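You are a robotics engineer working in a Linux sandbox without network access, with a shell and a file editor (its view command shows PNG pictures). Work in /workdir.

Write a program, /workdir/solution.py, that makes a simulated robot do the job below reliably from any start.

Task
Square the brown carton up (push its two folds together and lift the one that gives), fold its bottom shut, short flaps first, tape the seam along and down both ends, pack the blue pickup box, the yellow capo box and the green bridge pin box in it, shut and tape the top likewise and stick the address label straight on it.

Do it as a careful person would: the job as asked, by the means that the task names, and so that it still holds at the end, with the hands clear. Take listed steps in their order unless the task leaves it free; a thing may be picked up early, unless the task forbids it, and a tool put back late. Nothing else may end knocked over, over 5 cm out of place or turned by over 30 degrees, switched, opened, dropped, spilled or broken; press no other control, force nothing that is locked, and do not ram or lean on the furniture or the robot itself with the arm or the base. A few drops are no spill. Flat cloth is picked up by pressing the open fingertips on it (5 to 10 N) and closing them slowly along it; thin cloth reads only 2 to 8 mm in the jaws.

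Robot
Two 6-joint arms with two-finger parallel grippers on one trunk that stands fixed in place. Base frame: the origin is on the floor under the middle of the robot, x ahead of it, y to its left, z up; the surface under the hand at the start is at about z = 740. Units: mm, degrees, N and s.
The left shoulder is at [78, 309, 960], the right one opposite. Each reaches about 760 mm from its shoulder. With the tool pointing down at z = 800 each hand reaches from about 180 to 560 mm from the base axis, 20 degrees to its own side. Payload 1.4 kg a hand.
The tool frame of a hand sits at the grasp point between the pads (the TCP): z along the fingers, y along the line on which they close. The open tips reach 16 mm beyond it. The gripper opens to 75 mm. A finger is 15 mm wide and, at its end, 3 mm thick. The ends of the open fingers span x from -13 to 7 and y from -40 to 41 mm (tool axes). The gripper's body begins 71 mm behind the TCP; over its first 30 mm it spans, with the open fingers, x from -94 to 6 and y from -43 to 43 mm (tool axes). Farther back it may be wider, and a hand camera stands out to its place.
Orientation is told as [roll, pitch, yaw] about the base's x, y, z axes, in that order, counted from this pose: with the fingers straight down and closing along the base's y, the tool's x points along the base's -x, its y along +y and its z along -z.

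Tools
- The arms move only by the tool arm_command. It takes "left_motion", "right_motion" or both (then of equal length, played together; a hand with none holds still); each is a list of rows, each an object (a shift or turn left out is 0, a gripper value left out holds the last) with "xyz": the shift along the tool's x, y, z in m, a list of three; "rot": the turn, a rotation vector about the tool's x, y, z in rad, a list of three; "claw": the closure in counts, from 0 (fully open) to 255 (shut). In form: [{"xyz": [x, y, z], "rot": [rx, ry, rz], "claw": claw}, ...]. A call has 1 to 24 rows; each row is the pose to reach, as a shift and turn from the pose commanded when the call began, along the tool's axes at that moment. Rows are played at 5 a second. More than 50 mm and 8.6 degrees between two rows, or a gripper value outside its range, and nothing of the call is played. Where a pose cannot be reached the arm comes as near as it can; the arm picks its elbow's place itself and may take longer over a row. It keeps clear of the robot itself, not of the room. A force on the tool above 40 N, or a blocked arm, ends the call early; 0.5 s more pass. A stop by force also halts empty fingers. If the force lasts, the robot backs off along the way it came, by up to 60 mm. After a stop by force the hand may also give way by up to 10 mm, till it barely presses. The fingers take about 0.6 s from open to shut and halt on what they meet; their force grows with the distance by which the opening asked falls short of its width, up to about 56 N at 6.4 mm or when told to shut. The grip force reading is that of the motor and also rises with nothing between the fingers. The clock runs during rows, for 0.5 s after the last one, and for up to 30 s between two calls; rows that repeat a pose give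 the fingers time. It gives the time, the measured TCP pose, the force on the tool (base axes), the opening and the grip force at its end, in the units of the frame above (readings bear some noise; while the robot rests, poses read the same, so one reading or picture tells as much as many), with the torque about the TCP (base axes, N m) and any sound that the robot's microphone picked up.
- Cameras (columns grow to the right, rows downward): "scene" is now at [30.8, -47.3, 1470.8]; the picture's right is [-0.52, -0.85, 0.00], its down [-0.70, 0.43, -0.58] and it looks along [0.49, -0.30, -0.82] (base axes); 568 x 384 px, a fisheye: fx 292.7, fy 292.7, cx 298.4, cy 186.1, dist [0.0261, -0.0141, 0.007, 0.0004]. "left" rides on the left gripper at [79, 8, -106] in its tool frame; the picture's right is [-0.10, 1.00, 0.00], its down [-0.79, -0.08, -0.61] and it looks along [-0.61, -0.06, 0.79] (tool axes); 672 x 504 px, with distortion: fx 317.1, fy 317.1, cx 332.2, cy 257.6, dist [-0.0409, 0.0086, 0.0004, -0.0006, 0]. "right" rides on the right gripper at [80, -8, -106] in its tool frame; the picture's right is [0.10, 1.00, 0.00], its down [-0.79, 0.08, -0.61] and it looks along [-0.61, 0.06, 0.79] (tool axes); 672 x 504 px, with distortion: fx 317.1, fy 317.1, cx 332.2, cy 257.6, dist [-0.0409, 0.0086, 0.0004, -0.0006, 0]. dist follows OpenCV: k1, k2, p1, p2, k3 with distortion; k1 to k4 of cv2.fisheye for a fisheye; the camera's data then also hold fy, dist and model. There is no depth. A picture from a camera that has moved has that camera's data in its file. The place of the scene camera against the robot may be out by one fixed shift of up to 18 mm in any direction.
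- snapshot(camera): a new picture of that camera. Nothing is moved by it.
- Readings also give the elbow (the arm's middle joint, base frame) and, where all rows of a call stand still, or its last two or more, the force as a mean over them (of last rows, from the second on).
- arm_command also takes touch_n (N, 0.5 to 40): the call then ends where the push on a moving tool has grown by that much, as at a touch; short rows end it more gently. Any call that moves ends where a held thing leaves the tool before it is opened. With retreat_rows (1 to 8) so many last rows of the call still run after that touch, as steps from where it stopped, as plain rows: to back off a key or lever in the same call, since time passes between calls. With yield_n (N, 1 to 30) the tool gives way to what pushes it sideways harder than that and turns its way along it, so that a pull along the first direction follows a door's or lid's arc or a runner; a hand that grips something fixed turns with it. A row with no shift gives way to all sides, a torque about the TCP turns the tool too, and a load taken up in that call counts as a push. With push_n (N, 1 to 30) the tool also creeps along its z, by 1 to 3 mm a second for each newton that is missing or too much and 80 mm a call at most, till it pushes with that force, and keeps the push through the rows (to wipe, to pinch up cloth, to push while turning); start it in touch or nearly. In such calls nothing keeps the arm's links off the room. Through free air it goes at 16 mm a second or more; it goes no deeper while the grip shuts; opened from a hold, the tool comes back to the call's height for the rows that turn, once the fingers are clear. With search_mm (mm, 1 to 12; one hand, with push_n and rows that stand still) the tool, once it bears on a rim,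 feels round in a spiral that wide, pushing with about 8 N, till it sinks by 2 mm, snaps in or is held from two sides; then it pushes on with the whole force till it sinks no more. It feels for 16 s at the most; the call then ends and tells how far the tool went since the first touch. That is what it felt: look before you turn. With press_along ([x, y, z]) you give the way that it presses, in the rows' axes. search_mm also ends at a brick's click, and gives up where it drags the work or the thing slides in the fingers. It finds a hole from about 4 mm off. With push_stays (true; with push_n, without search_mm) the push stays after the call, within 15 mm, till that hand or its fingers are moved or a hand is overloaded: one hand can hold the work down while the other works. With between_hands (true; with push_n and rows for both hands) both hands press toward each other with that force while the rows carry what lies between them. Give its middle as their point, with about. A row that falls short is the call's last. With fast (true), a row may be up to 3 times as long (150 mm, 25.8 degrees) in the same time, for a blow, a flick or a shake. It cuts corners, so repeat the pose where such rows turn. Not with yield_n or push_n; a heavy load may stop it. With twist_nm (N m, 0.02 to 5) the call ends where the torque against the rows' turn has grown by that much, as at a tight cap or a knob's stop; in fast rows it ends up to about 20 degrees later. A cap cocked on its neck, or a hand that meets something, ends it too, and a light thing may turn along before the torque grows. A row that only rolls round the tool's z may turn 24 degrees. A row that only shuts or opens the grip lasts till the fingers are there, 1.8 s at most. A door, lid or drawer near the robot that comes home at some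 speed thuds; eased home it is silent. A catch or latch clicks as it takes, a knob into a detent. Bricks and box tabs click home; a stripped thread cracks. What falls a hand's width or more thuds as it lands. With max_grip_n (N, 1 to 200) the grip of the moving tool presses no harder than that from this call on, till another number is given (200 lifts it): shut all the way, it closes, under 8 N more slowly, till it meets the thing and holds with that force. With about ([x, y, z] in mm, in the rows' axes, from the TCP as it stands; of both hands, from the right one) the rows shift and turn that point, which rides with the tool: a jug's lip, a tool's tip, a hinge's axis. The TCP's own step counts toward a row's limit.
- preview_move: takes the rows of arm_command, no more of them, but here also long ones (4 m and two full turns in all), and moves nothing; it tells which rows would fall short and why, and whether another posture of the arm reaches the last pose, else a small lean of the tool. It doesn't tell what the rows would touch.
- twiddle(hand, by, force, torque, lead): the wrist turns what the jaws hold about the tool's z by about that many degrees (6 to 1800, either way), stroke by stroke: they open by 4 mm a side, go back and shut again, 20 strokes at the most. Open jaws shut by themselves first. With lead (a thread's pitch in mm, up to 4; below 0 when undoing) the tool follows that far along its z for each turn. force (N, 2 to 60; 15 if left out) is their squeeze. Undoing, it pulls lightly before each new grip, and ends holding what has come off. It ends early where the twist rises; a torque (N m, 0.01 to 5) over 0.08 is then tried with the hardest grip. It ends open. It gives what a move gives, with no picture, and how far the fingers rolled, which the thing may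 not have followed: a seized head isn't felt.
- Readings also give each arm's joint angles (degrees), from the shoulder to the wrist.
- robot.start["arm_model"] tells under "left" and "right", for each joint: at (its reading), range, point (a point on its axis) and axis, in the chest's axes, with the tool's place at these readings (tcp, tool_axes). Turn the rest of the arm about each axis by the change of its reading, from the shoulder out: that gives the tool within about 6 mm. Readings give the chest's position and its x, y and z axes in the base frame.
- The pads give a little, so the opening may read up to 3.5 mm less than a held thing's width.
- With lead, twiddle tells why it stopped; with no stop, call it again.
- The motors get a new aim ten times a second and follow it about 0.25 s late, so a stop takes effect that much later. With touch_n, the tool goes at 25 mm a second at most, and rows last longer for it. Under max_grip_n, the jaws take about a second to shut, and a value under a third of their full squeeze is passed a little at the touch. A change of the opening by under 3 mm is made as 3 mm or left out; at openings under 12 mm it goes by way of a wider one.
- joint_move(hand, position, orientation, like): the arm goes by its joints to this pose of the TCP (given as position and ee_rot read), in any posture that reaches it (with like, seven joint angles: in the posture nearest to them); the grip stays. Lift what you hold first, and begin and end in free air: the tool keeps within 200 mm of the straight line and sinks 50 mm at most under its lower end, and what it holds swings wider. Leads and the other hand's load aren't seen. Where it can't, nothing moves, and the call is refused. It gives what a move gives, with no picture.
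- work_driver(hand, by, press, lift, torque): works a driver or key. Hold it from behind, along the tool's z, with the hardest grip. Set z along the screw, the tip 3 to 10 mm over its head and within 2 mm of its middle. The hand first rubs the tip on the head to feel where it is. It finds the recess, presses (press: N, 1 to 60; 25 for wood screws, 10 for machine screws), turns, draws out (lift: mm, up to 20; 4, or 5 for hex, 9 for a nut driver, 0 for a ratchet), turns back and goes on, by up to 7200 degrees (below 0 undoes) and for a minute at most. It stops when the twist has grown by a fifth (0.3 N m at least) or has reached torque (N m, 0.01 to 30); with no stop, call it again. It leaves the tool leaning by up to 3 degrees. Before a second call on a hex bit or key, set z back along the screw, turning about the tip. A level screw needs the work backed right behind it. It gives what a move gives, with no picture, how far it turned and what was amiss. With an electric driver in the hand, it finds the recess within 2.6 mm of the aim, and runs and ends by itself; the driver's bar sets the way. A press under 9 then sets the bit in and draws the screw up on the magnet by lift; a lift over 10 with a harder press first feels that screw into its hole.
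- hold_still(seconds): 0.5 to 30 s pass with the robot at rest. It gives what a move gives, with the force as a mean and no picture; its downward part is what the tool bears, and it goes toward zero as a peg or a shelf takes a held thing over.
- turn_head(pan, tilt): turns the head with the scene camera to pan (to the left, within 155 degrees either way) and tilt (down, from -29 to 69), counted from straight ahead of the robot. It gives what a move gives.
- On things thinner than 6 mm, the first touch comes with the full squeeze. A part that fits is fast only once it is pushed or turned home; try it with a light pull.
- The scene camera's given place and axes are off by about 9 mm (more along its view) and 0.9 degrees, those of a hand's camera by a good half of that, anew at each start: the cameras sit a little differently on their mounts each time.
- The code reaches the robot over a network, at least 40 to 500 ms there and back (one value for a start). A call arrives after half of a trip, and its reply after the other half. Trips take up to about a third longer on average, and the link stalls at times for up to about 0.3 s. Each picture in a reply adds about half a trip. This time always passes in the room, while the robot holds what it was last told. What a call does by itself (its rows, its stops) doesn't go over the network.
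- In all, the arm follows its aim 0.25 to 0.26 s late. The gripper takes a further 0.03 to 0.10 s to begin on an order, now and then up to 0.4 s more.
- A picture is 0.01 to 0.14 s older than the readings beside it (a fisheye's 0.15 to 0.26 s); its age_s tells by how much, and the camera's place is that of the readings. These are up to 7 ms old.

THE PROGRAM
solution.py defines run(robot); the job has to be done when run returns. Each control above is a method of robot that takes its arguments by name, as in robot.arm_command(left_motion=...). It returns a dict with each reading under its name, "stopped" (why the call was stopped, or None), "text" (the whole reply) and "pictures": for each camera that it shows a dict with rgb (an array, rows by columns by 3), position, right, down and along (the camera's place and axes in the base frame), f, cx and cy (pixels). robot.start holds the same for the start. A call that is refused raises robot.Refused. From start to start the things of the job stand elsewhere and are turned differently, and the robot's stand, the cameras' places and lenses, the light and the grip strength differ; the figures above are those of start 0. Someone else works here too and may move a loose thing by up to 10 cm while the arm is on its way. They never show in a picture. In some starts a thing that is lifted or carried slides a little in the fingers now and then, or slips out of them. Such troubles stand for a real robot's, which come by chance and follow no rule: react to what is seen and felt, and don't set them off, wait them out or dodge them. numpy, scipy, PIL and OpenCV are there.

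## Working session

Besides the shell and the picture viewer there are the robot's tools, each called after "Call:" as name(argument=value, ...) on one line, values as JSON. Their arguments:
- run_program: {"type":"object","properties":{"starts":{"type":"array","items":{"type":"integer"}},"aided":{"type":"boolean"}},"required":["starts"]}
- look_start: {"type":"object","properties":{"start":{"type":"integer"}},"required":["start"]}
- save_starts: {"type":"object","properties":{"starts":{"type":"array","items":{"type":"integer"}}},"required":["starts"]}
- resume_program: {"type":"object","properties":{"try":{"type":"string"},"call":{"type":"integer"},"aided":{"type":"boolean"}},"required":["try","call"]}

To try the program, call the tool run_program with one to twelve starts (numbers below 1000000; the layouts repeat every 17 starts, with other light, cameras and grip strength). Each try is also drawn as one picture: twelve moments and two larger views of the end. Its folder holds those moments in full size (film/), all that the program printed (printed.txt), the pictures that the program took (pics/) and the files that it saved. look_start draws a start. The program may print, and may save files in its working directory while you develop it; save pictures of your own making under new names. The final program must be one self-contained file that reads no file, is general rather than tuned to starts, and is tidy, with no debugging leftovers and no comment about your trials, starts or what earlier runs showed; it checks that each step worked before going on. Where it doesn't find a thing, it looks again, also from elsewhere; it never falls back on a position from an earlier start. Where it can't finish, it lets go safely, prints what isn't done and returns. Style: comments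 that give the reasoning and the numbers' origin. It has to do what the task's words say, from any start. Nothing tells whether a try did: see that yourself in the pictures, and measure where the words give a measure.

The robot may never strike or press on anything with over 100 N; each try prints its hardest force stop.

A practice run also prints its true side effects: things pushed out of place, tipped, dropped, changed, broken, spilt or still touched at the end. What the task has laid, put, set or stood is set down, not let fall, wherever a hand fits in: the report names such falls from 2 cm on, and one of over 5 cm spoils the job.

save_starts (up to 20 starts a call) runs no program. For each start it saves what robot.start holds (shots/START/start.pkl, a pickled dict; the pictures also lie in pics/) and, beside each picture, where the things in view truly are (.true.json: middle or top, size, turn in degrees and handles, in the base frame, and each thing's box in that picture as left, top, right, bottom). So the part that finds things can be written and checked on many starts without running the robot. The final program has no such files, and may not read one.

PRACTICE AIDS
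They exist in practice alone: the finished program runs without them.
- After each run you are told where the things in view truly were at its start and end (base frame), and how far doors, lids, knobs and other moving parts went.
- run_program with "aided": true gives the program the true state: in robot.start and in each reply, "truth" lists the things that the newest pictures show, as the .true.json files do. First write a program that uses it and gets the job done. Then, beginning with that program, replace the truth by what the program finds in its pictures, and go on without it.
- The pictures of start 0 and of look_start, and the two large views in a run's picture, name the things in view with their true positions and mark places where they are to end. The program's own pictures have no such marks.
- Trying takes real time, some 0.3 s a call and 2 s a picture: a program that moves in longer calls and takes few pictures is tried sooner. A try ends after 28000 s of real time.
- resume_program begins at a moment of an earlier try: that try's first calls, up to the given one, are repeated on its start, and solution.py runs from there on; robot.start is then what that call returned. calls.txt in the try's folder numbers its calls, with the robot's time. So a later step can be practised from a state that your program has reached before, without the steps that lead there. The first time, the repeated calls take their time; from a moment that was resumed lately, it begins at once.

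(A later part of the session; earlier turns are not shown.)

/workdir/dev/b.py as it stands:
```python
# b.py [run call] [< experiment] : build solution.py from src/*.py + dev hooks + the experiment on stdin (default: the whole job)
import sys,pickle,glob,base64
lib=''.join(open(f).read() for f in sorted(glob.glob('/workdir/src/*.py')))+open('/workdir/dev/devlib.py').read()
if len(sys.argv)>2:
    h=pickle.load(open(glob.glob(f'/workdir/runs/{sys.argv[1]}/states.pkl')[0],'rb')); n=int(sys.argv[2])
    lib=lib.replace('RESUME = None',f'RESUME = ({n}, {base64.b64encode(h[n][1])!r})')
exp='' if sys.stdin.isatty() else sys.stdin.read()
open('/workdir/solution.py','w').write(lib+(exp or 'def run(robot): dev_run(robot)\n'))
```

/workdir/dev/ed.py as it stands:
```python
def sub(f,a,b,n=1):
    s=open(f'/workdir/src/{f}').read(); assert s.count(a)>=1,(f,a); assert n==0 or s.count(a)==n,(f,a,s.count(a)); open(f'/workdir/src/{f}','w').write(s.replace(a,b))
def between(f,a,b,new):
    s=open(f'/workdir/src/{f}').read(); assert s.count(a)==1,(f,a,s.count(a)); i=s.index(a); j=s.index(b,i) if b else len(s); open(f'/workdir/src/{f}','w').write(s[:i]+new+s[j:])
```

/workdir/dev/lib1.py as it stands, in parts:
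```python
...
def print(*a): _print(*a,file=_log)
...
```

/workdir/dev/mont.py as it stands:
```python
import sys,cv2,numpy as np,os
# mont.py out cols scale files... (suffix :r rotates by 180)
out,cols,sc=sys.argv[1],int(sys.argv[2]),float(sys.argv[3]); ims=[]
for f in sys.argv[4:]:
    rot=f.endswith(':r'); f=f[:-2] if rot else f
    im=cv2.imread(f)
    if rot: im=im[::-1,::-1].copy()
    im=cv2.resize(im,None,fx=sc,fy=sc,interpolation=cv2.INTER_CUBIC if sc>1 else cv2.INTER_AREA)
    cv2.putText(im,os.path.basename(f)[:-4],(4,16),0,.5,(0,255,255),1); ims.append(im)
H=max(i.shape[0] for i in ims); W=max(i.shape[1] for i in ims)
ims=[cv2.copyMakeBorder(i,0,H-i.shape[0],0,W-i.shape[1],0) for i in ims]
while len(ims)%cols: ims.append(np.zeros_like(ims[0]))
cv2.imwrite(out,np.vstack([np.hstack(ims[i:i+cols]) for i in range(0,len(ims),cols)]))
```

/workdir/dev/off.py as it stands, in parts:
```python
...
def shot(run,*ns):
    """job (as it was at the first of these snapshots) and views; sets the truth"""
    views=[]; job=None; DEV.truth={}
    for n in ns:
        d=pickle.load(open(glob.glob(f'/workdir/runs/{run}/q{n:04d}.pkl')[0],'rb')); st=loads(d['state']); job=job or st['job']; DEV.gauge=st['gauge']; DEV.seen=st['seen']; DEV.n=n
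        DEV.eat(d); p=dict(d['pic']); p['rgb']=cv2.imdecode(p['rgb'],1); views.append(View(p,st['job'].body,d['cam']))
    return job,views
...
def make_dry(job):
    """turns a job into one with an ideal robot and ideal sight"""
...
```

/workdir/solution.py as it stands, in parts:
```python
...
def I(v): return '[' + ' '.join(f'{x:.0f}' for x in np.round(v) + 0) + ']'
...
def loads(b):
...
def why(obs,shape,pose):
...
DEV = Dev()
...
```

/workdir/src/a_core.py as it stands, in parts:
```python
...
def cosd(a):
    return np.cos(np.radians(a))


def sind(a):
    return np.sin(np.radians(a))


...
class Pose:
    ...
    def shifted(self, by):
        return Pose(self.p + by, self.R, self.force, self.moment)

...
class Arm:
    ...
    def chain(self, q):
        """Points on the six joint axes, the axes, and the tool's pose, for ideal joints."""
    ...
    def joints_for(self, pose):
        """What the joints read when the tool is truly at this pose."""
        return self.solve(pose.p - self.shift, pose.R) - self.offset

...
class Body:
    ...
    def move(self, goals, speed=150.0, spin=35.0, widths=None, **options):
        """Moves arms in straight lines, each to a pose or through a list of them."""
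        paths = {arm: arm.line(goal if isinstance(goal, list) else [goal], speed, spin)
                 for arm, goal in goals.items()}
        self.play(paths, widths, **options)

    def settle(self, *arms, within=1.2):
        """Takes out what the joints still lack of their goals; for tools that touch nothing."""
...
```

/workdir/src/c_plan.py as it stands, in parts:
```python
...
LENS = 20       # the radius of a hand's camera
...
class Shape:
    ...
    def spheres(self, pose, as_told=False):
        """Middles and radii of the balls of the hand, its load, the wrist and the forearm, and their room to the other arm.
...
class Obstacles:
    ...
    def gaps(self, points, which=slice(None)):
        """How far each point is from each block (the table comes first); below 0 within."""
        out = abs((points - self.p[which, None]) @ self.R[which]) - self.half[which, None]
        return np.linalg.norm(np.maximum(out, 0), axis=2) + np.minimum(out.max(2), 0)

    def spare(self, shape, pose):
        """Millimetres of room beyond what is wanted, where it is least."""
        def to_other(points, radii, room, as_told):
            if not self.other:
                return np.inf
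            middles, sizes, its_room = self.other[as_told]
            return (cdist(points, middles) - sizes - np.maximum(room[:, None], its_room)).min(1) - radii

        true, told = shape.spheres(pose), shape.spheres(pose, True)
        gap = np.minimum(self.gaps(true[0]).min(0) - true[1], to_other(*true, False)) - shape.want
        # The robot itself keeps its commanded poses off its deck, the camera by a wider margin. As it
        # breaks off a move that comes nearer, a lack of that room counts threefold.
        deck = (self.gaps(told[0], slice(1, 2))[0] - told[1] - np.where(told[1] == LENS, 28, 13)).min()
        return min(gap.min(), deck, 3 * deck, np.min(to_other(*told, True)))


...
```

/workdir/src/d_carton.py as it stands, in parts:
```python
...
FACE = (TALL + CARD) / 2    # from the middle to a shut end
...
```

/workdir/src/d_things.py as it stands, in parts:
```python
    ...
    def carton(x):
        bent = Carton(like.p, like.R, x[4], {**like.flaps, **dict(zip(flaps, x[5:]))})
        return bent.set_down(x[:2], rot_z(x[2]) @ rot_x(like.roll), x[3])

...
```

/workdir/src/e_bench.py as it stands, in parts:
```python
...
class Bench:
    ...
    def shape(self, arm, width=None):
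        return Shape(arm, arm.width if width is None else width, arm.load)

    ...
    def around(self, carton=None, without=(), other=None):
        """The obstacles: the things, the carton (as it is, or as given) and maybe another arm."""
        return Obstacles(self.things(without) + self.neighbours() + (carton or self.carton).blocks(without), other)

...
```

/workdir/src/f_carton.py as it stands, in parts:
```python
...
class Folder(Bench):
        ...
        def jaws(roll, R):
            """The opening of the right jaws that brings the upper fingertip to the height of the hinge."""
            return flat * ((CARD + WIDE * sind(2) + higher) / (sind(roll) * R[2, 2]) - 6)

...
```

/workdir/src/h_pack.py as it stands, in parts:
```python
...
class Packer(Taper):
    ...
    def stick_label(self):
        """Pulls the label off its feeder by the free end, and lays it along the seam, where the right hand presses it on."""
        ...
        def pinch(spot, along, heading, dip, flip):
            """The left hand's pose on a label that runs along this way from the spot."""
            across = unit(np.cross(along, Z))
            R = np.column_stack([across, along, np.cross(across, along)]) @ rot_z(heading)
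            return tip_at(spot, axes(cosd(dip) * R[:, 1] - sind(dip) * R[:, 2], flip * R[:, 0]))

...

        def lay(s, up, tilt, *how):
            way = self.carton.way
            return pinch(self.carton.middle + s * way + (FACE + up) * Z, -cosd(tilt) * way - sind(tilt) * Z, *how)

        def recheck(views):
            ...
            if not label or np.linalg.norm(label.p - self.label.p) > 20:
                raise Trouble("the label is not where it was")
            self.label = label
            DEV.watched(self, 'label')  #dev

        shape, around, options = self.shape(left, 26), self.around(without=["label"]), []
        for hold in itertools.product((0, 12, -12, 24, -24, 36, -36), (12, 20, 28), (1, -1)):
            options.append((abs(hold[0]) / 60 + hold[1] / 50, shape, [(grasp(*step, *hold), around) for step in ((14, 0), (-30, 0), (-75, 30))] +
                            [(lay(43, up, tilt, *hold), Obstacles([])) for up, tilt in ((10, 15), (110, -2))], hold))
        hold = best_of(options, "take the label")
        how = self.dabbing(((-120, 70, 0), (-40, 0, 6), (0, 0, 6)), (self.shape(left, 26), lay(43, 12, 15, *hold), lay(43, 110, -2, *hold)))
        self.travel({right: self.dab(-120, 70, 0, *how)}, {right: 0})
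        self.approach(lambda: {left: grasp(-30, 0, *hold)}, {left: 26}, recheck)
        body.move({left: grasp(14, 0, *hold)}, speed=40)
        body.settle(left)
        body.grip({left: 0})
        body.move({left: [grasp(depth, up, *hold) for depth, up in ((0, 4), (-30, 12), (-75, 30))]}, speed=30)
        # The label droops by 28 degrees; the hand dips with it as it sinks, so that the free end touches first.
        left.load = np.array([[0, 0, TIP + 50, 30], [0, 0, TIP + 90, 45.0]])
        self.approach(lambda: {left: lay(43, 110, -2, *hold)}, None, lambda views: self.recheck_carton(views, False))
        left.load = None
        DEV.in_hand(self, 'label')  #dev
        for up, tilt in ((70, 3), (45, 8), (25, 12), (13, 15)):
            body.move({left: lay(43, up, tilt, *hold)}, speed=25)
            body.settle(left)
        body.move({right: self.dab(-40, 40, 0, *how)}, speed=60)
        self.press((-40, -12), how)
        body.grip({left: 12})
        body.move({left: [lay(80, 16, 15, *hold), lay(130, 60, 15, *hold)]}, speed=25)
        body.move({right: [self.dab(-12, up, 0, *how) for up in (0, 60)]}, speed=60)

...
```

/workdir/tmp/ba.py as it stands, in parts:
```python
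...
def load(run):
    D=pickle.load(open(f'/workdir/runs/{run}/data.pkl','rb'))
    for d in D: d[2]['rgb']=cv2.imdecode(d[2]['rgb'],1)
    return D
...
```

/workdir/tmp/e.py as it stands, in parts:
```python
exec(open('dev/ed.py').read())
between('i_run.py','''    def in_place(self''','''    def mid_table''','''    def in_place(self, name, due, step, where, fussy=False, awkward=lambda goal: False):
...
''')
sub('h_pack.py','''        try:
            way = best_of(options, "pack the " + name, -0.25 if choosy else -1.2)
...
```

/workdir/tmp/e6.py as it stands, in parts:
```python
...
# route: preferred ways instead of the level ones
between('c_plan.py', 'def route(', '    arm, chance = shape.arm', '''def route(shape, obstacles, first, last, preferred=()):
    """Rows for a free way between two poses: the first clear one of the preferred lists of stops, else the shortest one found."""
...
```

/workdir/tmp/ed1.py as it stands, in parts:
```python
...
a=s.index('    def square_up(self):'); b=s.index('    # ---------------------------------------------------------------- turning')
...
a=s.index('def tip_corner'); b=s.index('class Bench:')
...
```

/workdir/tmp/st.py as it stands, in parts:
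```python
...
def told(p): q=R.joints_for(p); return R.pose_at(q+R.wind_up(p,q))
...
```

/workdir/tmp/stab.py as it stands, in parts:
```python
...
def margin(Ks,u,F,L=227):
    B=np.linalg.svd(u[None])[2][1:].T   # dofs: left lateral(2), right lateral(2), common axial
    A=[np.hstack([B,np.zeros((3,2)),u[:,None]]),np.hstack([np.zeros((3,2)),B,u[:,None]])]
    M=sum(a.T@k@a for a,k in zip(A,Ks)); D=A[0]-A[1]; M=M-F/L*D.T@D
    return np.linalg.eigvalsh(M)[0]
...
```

```bash
cd /workdir && sed -n '/== .* stick the label/,$p' runs/105_start64/log.txt | cut -c1-220 | grep -v "^route\|^dry\|^gun\|^carton" | head -30; echo; grep -a "^== .*blue\|choose pack the blue\|choose move the blue\|^grasps" runs/106_start62/log.txt | cut -c1-200; awk '$1>=412 && $1<=418 || $1>=441 && $1<=445' runs/106_start62/trace.txt | cut -c1-200
```

```text
== 928 stick the label on #1 (1448 s)
choose take the label 1.0 [-12, 20, -1] 
choose press the label on 1.0 [15, -30, -135] 
label [679.7  98.1 -56.5   0.7] 0.96
   933 label  label err [-5 -1 1]
recheck 0.63 [ 0.5 -4.1  1.2]
   947 close [420 -225 794] y-59 r90 sq87 FB90 FT90 RB90 RT90 BB90 BT90 LB90 LT90 | err [1 -4 2] [0 0 0] sq-0 
   952 in hand label {'name': 'address label', 'centre': [430.0, -222.0, 928.0], 'size': [76.0, 114.0, 0.0], 'yaw': -150.0, 'tilt': 33, 'foot_top_z': [897.0, 958.0], 'n': 952}
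stuck label [ 2.4 -8.3 -4.1] 0.98
   977 watch [418 -219 793] y-58 r90 sq87 FB90 FT90 RB90 RT90 BB90 BT90 LB90 LT90 | err [1 0 0] [0 0 0] sq-0 
== 977 smooth the label #1 (1613 s)
choose press the label on 1.0 [25, -30, -180] 
stuck label [ 2.4 -8.  -4.1] 0.98
   998 watch [419 -220 792] y-58 r90 sq87 FB90 FT90 RB90 RT90 BB90 BT90 LB90 LT90 | err [2 0 0] [0 0 0] sq-0 
== 998 put the gun back #1 (1691 s)
choose move the gun 1.0 [np.False_, -185, 0, -24, 0] 
   1001 gun  gun err [-2 -2 1]
seize gun 22.0 49.9
stuck label [ 2.2 -8.  -3.9] 0.98
   1016 watch [418 -218 793] y-58 r90 sq87 FB90 FT90 RB90 RT90 BB90 BT90 LB90 LT90 | err [1 1 1] [0 0 0] sq-0 
END None 1016 1707 clock 1891.4
label [8 52 4] yaw -94.02153940940426 0 [76.0, 114.0, 0.0]

== 410 pack the blue pickup box #1 (661 s)
choose pack the blue pickup box -0.0 [3, 1, 4] station 0/4 room 41 q[20 33 109 33 90 -77] gap -4 to 14 [405 -112 877] by [-82 33 -82 14]
== 436 pack the blue pickup box #2 (691 s)
choose pack the blue pickup box -0.05 [3, -1, 4] station 0/4 room 30 q[5 31 111 32 89 88] gap -4 to 10 [435 -333 877] by [-82 33 -82 14]
== 463 pack the blue pickup box #3 (722 s)
choose pack the blue pickup box -0.03 [3, 1, 4] station 0/4 room 41 q[20 33 109 33 90 -77] gap -4 to 14 [404 -112 877] by [-82 33 -82 14]
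grasps [(0.1, 'left', (-10, 0, 180)), (0.42, 'left', (-10, 8, 180))]
412 r tip [256 82 819] err [-1 1 1] 0d want [0 0 0] F [0 0 0] read [0 -2 1] w66 lag4 |
415 r tip [253 84 818] err [1 0 1] 0d want [0 0 0] F [0 0 0] read [0 -1 0] w66 lag5 |
416 r tip [253 84 818] err [1 0 1] 0d want [0 0 0] F [0 0 0] read [-1 -1 0] w66 lag5 |
417 r tip [253 84 818] err [0 1 0] 0d want [0 0 0] F [0 0 0] read [0 0 0] w66 lag3 |
418 r tip [253 84 763] err [0 0 36] 0d want [0 0 0] F [0 0 0] read [-1 -1 1] w66 lag8 |
441 r tip [253 84 818] err [1 1 2] 1d want [0 0 0] F [0 0 0] read [-1 -1 0] w66 lag4 |
442 r tip [253 84 818] err [1 1 2] 1d want [0 0 0] F [0 0 0] read [0 -1 0] w66 lag4 |
443 r tip [253 84 818] err [0 1 0] 0d want [0 0 0] F [0 0 0] read [0 2 0] w66 lag6 |
444 r tip [253 84 818] err [1 0 -1] 0d want [0 0 0] F [0 0 0] read [1 1 1] w66 lag2 |
445 r tip [253 84 763] err [0 -2 36] 0d want [0 0 0] F [0 0 -1] read [0 0 1] w66 lag12 |
```

```bash
cd /workdir && export OMP_NUM_THREADS=1 OPENBLAS_NUM_THREADS=1 && cat > tmp/h2.py <<'EOF'
from off import *
for n in (414,440):
    job,views=shot('106_start62',n); R,L=job.right,job.left
    print('left goal',I(L.goal.p),'q',I(L.q),'joints',[I(p) for p in L.chain(L.q)[0][2:]])
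    for dz in (0,-20,-55):
        pose=R.goal.shifted(dz*Z); sh=job.shape(R); pts,rad,_=sh.spheres(pose,True)
        k=np.argsort(pts[:,0]-rad)[:3]
        print(dz,I(R.joints_for(pose)),[(I(pts[i]),rad[i]) for i in k],[I(p) for p in R.chain(R.joints_for(pose))[0][2:]], 'cam',I(pts[rad==LENS][0]))
        print('   ',why(job.around(other=(job.shape(L),L.goal)),sh,pose))
EOF
dev/py tmp/h2.py; grep -a -h "would meet\|short by" runs/10[0-6]_start*/log.txt | cut -c1-170 | sort | uniq | head -20; grep -a -l "would meet" runs/10[0-6]_start*/log.txt
```

```text
left goal [90 560 950] q [-84 8 102 67 91 3] joints ['[66 357 1221]', '[94 606 1192]', '[94 609 1118]', '[94 609 1118]']
0 [67 47 71 60 89 -42] [('[143 -102 1139]', np.float64(44.0)), ('[160 -60 1182]', np.float64(35.0)), ('[176 -23 1161]', np.float64(35.0))] ['[143 -102 1139]', '[237 123 1076]', '[238 126 1002]', '[238 126 1002]'] cam [280 7 947]
    room 28 q[67 47 71 60 89 -42] gap 8 to 1 [20 0 790] by [-80 66 -62 0] other0 193 other1 200
-20 [67 49 73 56 89 -42] [('[144 -98 1134]', np.float64(44.0)), ('[163 -53 1174]', np.float64(35.0)), ('[178 -18 1151]', np.float64(35.0))] ['[144 -98 1134]', '[237 123 1056]', '[238 126 982]', '[238 126 982]'] cam [280 7 927]
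    room 32 q[67 49 73 56 89 -42] gap 7 to 1 [20 0 790] by [-80 66 -62 0] deck 4 other0 203 other1 210
-55 [67 52 76 50 89 -42] [('[148 -90 1123]', np.float64(44.0)), ('[168 -41 1158]', np.float64(35.0)), ('[182 -8 1131]', np.float64(35.0))] ['[148 -90 1123]', '[237 123 1021]', '[238 126 947]', '[238 126 947]'] cam [280 7 892]
    room 38 q[67 52 76 50 89 -42] gap 7 to 1 [20 0 790] by [-80 66 -62 0] deck 4 other0 221 other1 228
left goal [90 560 950] q [-84 8 102 67 90 3] joints ['[66 358 1221]', '[94 607 1190]', '[94 610 1116]', '[94 610 1116]']
0 [67 48 71 59 89 -41] [('[142 -101 1138]', np.float64(44.0)), ('[160 -59 1181]', np.float64(35.0)), ('[175 -22 1160]', np.float64(35.0))] ['[142 -101 1138]', '[236 124 1074]', '[237 127 1000]', '[237 127 1000]'] cam [278 8 945]
    room 29 q[67 48 71 59 89 -41] gap 6 to 1 [20 0 790] by [-80 66 -62 0] deck 4 other0 193 other1 200
-20 [67 49 73 56 89 -41] [('[144 -97 1133]', np.float64(44.0)), ('[163 -52 1173]', np.float64(35.0)), ('[177 -17 1149]', np.float64(35.0))] ['[144 -97 1133]', '[236 124 1054]', '[237 127 980]', '[237 127 980]'] cam [278 8 925]
    room 32 q[67 49 73 56 89 -41] gap 6 to 1 [20 0 790] by [-80 66 -62 0] deck 3 other0 202 other1 209
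-55 [67 52 75 50 89 -41] [('[148 -89 1122]', np.float64(44.0)), ('[168 -40 1157]', np.float64(35.0)), ('[181 -7 1129]', np.float64(35.0))] ['[148 -89 1122]', '[236 124 1019]', '[237 127 945]', '[237 127 945]'] cam [278 8 890]
    room 38 q[67 52 75 50 89 -41] gap 6 to 1 [20 0 790] by [-80 66 -62 0] deck 3 other0 221 other1 228
418 TEXT ["right hand out of reach, approached as far as the arm can: row 2 (row 2: the arm would meet the robot's body; short by 4.0 mm and 0.0 degrees)"]
445 TEXT ["right hand out of reach, approached as far as the arm can: row 3 (row 3: the arm would meet the robot's body; short by 14.0 mm and 0.0 degrees)"]
runs/106_start62/log.txt
```

```bash
cd /workdir && awk '$1>=934 && $1<=972' runs/105_start64/trace.txt | cut -c1-150; ls runs/105_start64 | grep '^v09[3-7]' | tr '\n' ' '; for r in runs/10[3456]_start*; do if grep -aq "^END None" $r/log.txt; then echo "$(basename $r) $(grep -a 'choose take the label' $r/log.txt | tail -1 | cut -c22-) $(grep -a 'in hand label' $r/log.txt | tail -1| sed "s/.*'yaw': //; s/, 'foot.*//") $(grep -a -A1 '^recheck' $r/log.txt | grep -a close | tail -1 | awk '{print $6}') $(tail -1 $r/log.txt | cut -c1-34)"; fi; done
```

```text
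934 l tip [607 50 816] err [0 -1 3] 0d want [0 0 0] F [0 0 0] read [0 -1 -1] w26 lag2 |
935 l tip [607 50 816] err [0 -1 3] 0d want [0 0 0] F [0 0 0] read [2 -1 0] w26 lag1 |
936 l tip [607 50 816] err [1 0 3] 1d want [0 0 0] F [-1 0 0] read [-2 1 1] w26 lag9 |
937 l tip [607 50 816] err [-1 0 -1] 0d want [0 0 0] F [1 0 0] read [-1 2 0] w26 lag6 |
938 l tip [607 50 816] err [0 1 -1] 0d want [0 0 0] F [0 0 0] read [1 0 0] w26 lag2 |
939 l tip [607 50 816] err [0 -1 -1] 0d want [0 0 0] F [0 0 0] read [1 -1 -1] w26 lag3 |
940 l tip [644 74 816] err [1 -2 1] 1d want [0 0 0] F [-1 0 0] read [-2 1 0] w26 lag6 |
941 l tip [644 74 816] err [1 -2 1] 1d want [0 0 0] F [-1 0 0] read [-2 2 0] w26 lag6 |
942 l tip [644 74 816] err [0 -1 0] 0d want [0 0 0] F [0 0 0] read [-2 2 1] w26 lag7 |
943 l tip [644 74 816] err [1 0 8] 3d want [0 0 0] F [1 0 -2] read [-1 0 1] w0 lag14 |
944 l tip [570 25 846] err [-2 2 -9] 1d want [0 0 0] F [0 0 0] read [2 -2 -1] w0 lag9 |
945 l tip [397 -184 955] err [-1 2 -2] 0d want [0 0 0] F [2 -3 -1] read [-1 1 1] w0 lag5 |
948 l tip [398 -188 956] err [-1 1 1] 0d want [0 0 0] F [2 -3 -1] read [0 2 0] w0 lag6 |
949 l tip [398 -188 956] err [-1 1 0] 0d want [0 0 0] F [1 -2 -1] read [0 2 0] w0 lag5 |
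953 l tip [398 -188 916] err [-1 0 1] 0d want [0 0 0] F [1 -2 -1] read [0 2 0] w0 lag5 |
954 l tip [398 -188 916] err [-1 0 1] 0d want [0 0 0] F [1 -2 -1] read [-1 1 0] w0 lag5 |
955 l tip [398 -188 916] err [0 -1 0] 0d want [0 0 0] F [0 1 0] read [-1 1 0] w0 lag6 |
956 l tip [398 -188 891] err [1 -1 0] 0d want [0 0 0] F [-1 1 0] read [-2 2 0] w0 lag5 |
957 l tip [398 -188 871] err [0 0 0] 0d want [0 0 0] F [0 0 0] read [-1 2 0] w0 lag6 |
958 l tip [398 -188 859] err [2 -2 6] 1d want [0 0 0] F [1 -1 -1] read [0 2 1] w0 lag11 |
959 l tip [398 -188 859] err [2 -2 6] 1d want [0 0 0] F [1 -1 -1] read [-2 2 1] w0 lag11 |
960 l tip [398 -188 859] err [2 -3 5] 1d want [0 0 0] F [-1 1 0] read [0 1 1] w0 lag21 |
961 l tip [398 -188 859] err [2 -3 5] 1d want [0 0 0] F [-1 1 0] read [-1 1 2] w0 lag29 |
962 l tip [398 -188 859] err [2 -3 5] 1d want [0 0 0] F [-1 1 0] read [0 0 3] w0 lag33 |
963 l tip [398 -188 859] err [3 -1 5] 1d want [0 0 0] F [-1 1 0] read [0 1 4] w0 lag38 |
964 r tip [441 -259 888] err [-1 0 -1] 0d want [0 0 0] F [0 0 0] read [2 -1 0] w0 lag4 |
965 r tip [441 -259 862] err [0 0 -2] 0d want [0 0 0] F [0 0 0] read [0 -1 0] w0 lag5 |
966 r tip [441 -259 848] err [-1 -1 -3] 1d want [0 0 -6] F [0 0 -5] read [0 -1 7] w0 lag24 |
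967 r tip [426 -235 862] err [0 -1 -3] 0d want [0 0 0] F [0 0 -1] read [2 0 0] w0 lag6 |
968 r tip [426 -235 848] err [-2 -1 -3] 0d want [0 0 -6] F [0 0 -6] read [-1 -1 5] w0 lag23 |
969 l tip [398 -188 859] err [0 3 -6] 1d want [0 0 0] F [0 0 1] read [0 0 2] w12 lag27 |
970 l tip [353 -113 906] err [-7 8 -20] 4d want [0 0 0] F [-1 1 3] read [1 -2 1] w12 lag5 |
971 r tip [426 -235 908] err [-1 1 -2] 1d want [0 0 0] F [0 0 0] read [-1 0 0] w0 lag10 |
972 l tip [292 116 1073] err [-1 0 -1] 0d want [0 0 0] F [0 0 0] read [0 0 -1] w12 lag7 |
v0932s.jpg v0933l.jpg v0946s.jpg v0947l.jpg v0950s.jpg v0951l.jpg v0952r.jpg v0975s.jpg v0976l.jpg v0977r.jpg 104_start35  1.0 [0, 20, -1]  -151.0, 'tilt': 33 y-59 label [-2 53 1] yaw -91.4264501699
104_start36  1.0 [0, 12, -1]  -149.0, 'tilt': 26 y-60 label [0 52 3] yaw 269.44963087214
104_start38  1.0 [0, 28, 1]  -147.0, 'tilt': 40 y-58 label [-3 53 -1] yaw -89.432306698
104_start43  1.0 [0, 20, -1]  -165.0, 'tilt': 33 y-74 label [-1 52 0] yaw -91.1554128366
104_start44  1.0 [0, 20, 1]  -145.0, 'tilt': 33 y-54 label [2 53 1] yaw -89.94644331230
104_start46  1.0 [0, 12, -1]  -149.0, 'tilt': 26 y-59 label [1 53 2] yaw -90.29334982212
105_start51  1.0 [0, 12, -1]  -149.0, 'tilt': 26 y-59 label [3 53 2] yaw -91.47378420521
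105_start54  1.0 [0, 20, -1]  -149.0, 'tilt': 34 y-59 label [0 52 -3] yaw 268.3412915668
105_start56  1.0 [0, 12, -1]  -148.0, 'tilt': 26 y-58 label [0 52 3] yaw -90.70315576946
105_start57  1.0 [0, 12, -1]  -149.0, 'tilt': 27 y-58 label [-1 52 3] yaw -91.2287390104
105_start58  1.0 [0, 20, 1]  -144.0, 'tilt': 33 y-54 label [0 53 -3] yaw -89.9797818239
105_start61  1.0 [0, 20, 1]  -144.0, 'tilt': 34 y-55 label [0 52 -5] yaw -89.4848125294
105_start64  1.0 [-12, 20, -1]  -150.0, 'tilt': 33 y-59 label [8 52 4] yaw -94.02153940940
106_start48  1.0 [0, 20, -1]  -148.0, 'tilt': 33 y-57 label [1 53 2] yaw -91.30823070497
106_start49  0.85 [-12, 12, 1]  -149.0, 'tilt': 26 y-59 label [3 53 2] yaw -90.22762469855
106_start50  1.0 [0, 20, 1]  -149.0, 'tilt': 33 y-59 label [-2 52 -1] yaw 270.269046489
106_start52  1.0 [0, 20, -1]  -152.0, 'tilt': 33 y-60 label [-4 53 -1] yaw -90.540826552
106_start53  1.0 [0, 12, -1]  -148.0, 'tilt': 26 y-57 label [0 52 3] yaw -89.95977238646
106_start59  1.0 [0, 12, -1]  -157.0, 'tilt': 27 y-67 label [-3 52 -3] yaw -90.396610673
106_start62  1.0 [0, 12, -1]  -149.0, 'tilt': 27 y-59 label [2 52 1] yaw -90.07407785032
106_start77  1.0 [0, 20, -1]  -161.0, 'tilt': 33 y-71 label [-4 52 -1] yaw -90.388012215
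```

```bash
cd /workdir && for r in runs/10[456]_start*; do if grep -aq "^END None" $r/log.txt; then n=$(grep -a "== .* stick the label" $r/log.txt | tail -1 | awk '{print $2}'); echo "$(basename $r) $(grep -a 'choose take the label' $r/log.txt | tail -1 | cut -c26-) $(awk -v n=$n '$1>n && $2=="l" && $0~/ w0 / && !g {g=1; s=$0; sub(/.*err /,"",s); sub(/ want.*/,"",s); printf "grip %s ", s} $1>n && $2=="l" && g && !d {last=$0} $1>n && g && $2=="r" && !d {d=1; s=last; sub(/.*err /,"",s); sub(/ want.*w0/,"",s); printf "low %s", s}' $r/trace.txt) $(tail -1 $r/log.txt | cut -c1-28)"; fi; done; python3 dev/mont.py tmp/m.png 3 0.7 runs/105_start64/v0933l.jpg runs/105_start64/v0951l.jpg runs/105_start64/v0952r.jpg runs/105_start64/v0975s.jpg runs/105_start64/v0976l.jpg runs/105_start64/v0977r.jpg
```

```text
104_start35  [0, 20, -1]  grip [1 1 9] 2d low [0 -1 2] 0d lag14 | label [-2 53 1] yaw -91.4264
104_start36  [0, 12, -1]  grip [-1 1 5] 2d low [0 -1 1] 0d lag17 | label [0 52 3] yaw 269.44963
104_start38  [0, 28, 1]  grip [3 -2 11] 3d low [1 -4 4] 1d lag39 | label [-3 53 -1] yaw -89.432
104_start43  [0, 20, -1]  grip [1 1 9] 1d low [0 -2 4] 0d lag25 | label [-1 52 0] yaw -91.1554
104_start44  [0, 20, 1]  grip [2 1 8] 2d low [1 -1 3] 1d lag27 | label [2 53 1] yaw -89.94644
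104_start46  [0, 12, -1]  grip [0 -1 6] 1d low [1 0 0] 0d lag16 | label [1 53 2] yaw -90.29334
105_start51  [0, 12, -1]  grip [1 -1 5] 1d low [2 0 1] 0d lag5 | label [3 53 2] yaw -91.47378
105_start54  [0, 20, -1]  grip [1 0 7] 2d low [2 0 2] 1d lag23 | label [0 52 -3] yaw 268.3412
105_start56  [0, 12, -1]  grip [1 0 5] 1d low [0 0 0] 0d lag5 | label [0 52 3] yaw -90.70315
105_start57  [0, 12, -1]  grip [0 1 5] 1d low [0 1 1] 1d lag6 | label [-1 52 3] yaw -91.2287
105_start58  [0, 20, 1]  grip [3 -1 7] 2d low [1 -1 3] 1d lag34 | label [0 53 -3] yaw -89.9797
105_start61  [0, 20, 1]  grip [2 -1 9] 2d low [2 -2 3] 1d lag32 | label [0 52 -5] yaw -89.4848
105_start64  [-12, 20, -1]  grip [1 0 8] 3d low [3 -1 5] 1d lag38 | label [8 52 4] yaw -94.02153
106_start48  [0, 20, -1]  grip [2 1 8] 1d low [1 -1 2] 0d lag26 | label [1 53 2] yaw -91.30823
106_start49 5 [-12, 12, 1]  grip [1 0 6] 2d low [-1 -1 2] 0d lag11 | label [3 53 2] yaw -90.22762
106_start50  [0, 20, 1]  grip [3 -4 8] 2d low [0 -2 2] 1d lag14 | label [-2 52 -1] yaw 270.269
106_start52  [0, 20, -1]  grip [1 1 8] 2d low [0 -2 2] 1d lag9 | label [-4 53 -1] yaw -90.540
106_start53  [0, 12, -1]  grip [0 1 5] 1d low [-1 -1 2] 1d lag7 | label [0 52 3] yaw -89.95977
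106_start59  [0, 12, -1]  grip [1 0 6] 1d low [0 0 1] 0d lag5 | label [-3 52 -3] yaw -90.396
106_start62  [0, 12, -1]  grip [1 0 5] 1d low [1 0 1] 0d lag6 | label [2 52 1] yaw -90.07407
106_start77  [0, 20, -1]  grip [2 -1 8] 2d low [1 -2 3] 1d lag30 | label [-4 52 -1] yaw -90.388
```

View /workdir/tmp/m.png

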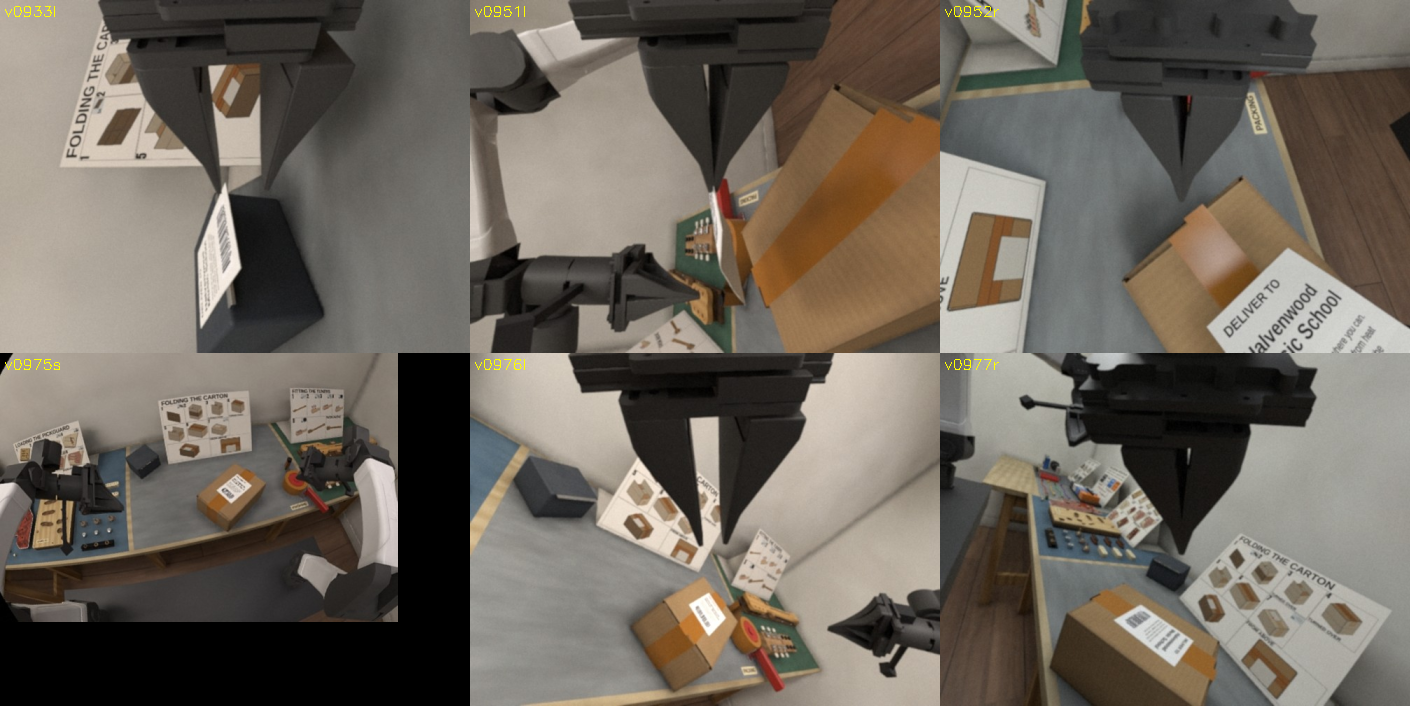

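```bash
cd /workdir && export OMP_NUM_THREADS=1 OPENBLAS_NUM_THREADS=1 && python3 - <<'EOF'
exec(open('dev/ed.py').read())
f='h_pack.py'
sub(f,'''        def lay(s, up, tilt, *how):
            way = self.carton.way
            return pinch(self.carton.middle + s * way + (FACE + up) * Z, -cosd(tilt) * way - sind(tilt) * Z, *how)
''','''        def lay(s, up, tilt, heading, dip, flip):
            """Off its feeder, the label lies in the plane of the jaws, however they dipped to take it."""
            way = self.carton.way
            return pinch(self.carton.middle + s * way + (FACE + up) * Z, -cosd(tilt) * way - sind(tilt) * Z, heading, 0, flip)
''',1)
sub(f,'for up, tilt in ((10, 15), (110, -2))], hold))','for up, tilt in ((10, 27), (110, 12))], hold))',1)
sub(f,'lay(43, 12, 15, *hold), lay(43, 110, -2, *hold)))','lay(43, 12, 27, *hold), lay(43, 110, 12, *hold)))',1)
sub(f,'{left: lay(43, 110, -2, *hold)}','{left: lay(43, 110, 12, *hold)}',1)
sub(f,'''        # The label droops by 28 degrees; the hand dips with it as it sinks, so that the free end touches first.
''','''        # The label droops by 16 degrees from the jaws. They dip further as they sink, so that its free end touches first.
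''',1)
sub(f,'''        for up, tilt in ((70, 3), (45, 8), (25, 12), (13, 15)):
            body.move({left: lay(43, up, tilt, *hold)}, speed=25)
            body.settle(left)
''','''        for up, tilt in ((70, 15), (45, 20), (25, 24)):
            body.move({left: lay(43, up, tilt, *hold)}, speed=25)
            body.settle(left)
        body.move({left: lay(43, 13, 27, *hold)}, speed=15)
''',1)
sub(f,'[lay(80, 16, 15, *hold), lay(130, 60, 15, *hold)]','[lay(80, 16, 27, *hold), lay(130, 60, 27, *hold)]',1)
sub('c_plan.py','''        # The robot itself keeps its commanded poses off its deck, the camera by a wider margin. As it
        # breaks off a move that comes nearer, a lack of that room counts threefold.
        deck = (self.gaps(told[0], slice(1, 2))[0] - told[1] - np.where(told[1] == LENS, 28, 13)).min()''','''        # The robot itself keeps its commanded poses off its deck, the camera and the fingers by wider margins.
        # As it breaks off a move that comes nearer, a lack of that room counts threefold.
        deck = (self.gaps(told[0], slice(1, 2))[0] - told[1] - np.select([told[1] == LENS, told[1] == 0], [28, 19], 13)).min()''',1)
EOF
cat > tmp/h3.py <<'EOF'
from off import *
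import glob
for f in sorted(glob.glob('/workdir/runs/10[456]_start*/states.pkl')):
    h=pickle.load(open(f,'rb')); ks=[k for k,v in h.items() if v[0]=='stick the label on']
    if not ks: continue
    job=make_dry(loads(h[ks[0]][1])['job']); out=[]
    DEV.note=lambda *a: out.append(' '.join(map(str,a))) if a[0]=='choose' or (a[0]=='route' and a[2]<-1) else None
    try: job.stick_label()
    except Trouble as t: out.append(str(t))
    print(f.split('/')[-2],out,flush=True)
EOF
dev/py tmp/h3.py 2>&1 | cut -c1-250
```

```text
104_start35 ['choose take the label 1.0 [0, 20, -1] ', 'choose press the label on 1.0 [25, -60, 135] ']
104_start36 ['choose take the label 1.0 [0, 12, -1] ', 'choose press the label on 1.0 [25, -60, 135] ']
104_start38 ['choose take the label 1.0 [0, 28, 1] ', 'choose press the label on 1.0 [25, -60, -180] ', 'route left -10.9 17 [-50.  13.] [-25, 16, 55, 94, 99, 103, 99, 97, 96, 98, 102, 103, 82, 64, 55, 43, 19]']
104_start43 ['choose take the label 1.0 [0, 20, -1] ', 'choose press the label on 0.91 [25, -30, -135] ']
104_start44 ['choose take the label 1.0 [0, 20, 1] ', 'choose press the label on 1.0 [25, -60, -180] ']
104_start46 ['choose take the label 1.0 [0, 12, -1] ', 'choose press the label on 1.0 [25, -60, 135] ']
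105_start51 ['choose take the label 1.0 [0, 12, -1] ', 'choose press the label on 1.0 [25, -60, 135] ']
105_start54 ['choose take the label 1.0 [0, 20, -1] ', 'choose press the label on 1.0 [25, -60, 135] ']
105_start56 ['choose take the label 1.0 [0, 12, -1] ', 'choose press the label on 1.0 [15, -30, -135] ']
105_start57 ['choose take the label 1.0 [0, 12, -1] ', 'choose press the label on 1.0 [15, -30, -135] ']
105_start58 ['choose take the label 1.0 [0, 20, 1] ', 'choose press the label on 1.0 [35, -60, -180] ']
105_start61 ['choose take the label 1.0 [0, 20, 1] ', 'choose press the label on 1.0 [25, -60, -180] ']
105_start64 ['choose take the label 1.0 [-12, 20, -1] ', 'choose press the label on 1.0 [15, -30, -135] ']
106_start48 ['choose take the label 1.0 [0, 20, -1] ', 'choose press the label on 0.99 [15, -30, -135] ']
106_start49 ['choose take the label 0.85 [-12, 12, 1] ', 'choose press the label on 1.0 [25, -60, -180] ']
106_start50 ['choose take the label 1.0 [0, 20, 1] ', 'choose press the label on 1.0 [25, -30, -135] ']
106_start52 ['choose take the label 1.0 [0, 20, -1] ', 'choose press the label on 1.0 [15, -30, -135] ']
106_start53 ['choose take the label 1.0 [0, 12, -1] ', 'choose press the label on 1.0 [25, -60, 135] ']
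106_start59 ['choose take the label 1.0 [0, 12, -1] ', 'choose press the label on 1.0 [25, -30, -135] ']
106_start62 ['choose take the label 1.0 [0, 12, -1] ', 'choose press the label on 1.0 [15, -30, -135] ']
106_start77 ['choose take the label 1.0 [0, 20, -1] ', 'choose press the label on 1.0 [25, -30, -135] ']
```

```bash
cd /workdir && export OMP_NUM_THREADS=1 OPENBLAS_NUM_THREADS=1 && cat dev/dryall.sh; timeout 570 bash dev/dryall.sh 2>&1 | cut -c1-220 | tail -60
```

```text
export OMP_NUM_THREADS=1 OPENBLAS_NUM_THREADS=1; cd /workdir
(timeout 570 dev/py tmp/dry.py 0 1 2 3 4 5 6 7 16 > tmp/d0.txt 2>&1 & timeout 570 dev/py tmp/dry.py 8 9 10 11 12 13 14 15 > tmp/d1.txt 2>&1; wait); cat tmp/d0.txt tmp/d1.txt | grep -v letting | paste -s -d,
for n in $(seq 0 16); do grep -B1 TROUBLE tmp/dry$n.txt | grep -v '^--' | head -2 | sed "s/^/$n: /" | cut -c1-200; done
0 None 43 3957,1 None 56 3986,2 None 45 3999,3 None 40 4118,4 None 126 4042,5 None 72 4007,6 None 39 3715,7 None 49 4055,16 None 51 3902,8 None 55 4071,9 None 76 3963,10 None 47 3847,11 None 66 4005,12 None 53 3938,13 No
10: choose move the blue pickup box NONE
10: 0 TROUBLE no way to move the blue pickup box
```

```bash
cd /workdir && cat tmp/d1.txt | grep -v letting | paste -s -d, ; python3 dev/b.py < /dev/null
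```

```text
8 None 55 4071,9 None 76 3963,10 None 47 3847,11 None 66 4005,12 None 53 3938,13 None 83 3971,14 None 44 3916,15 None 53 3855
```

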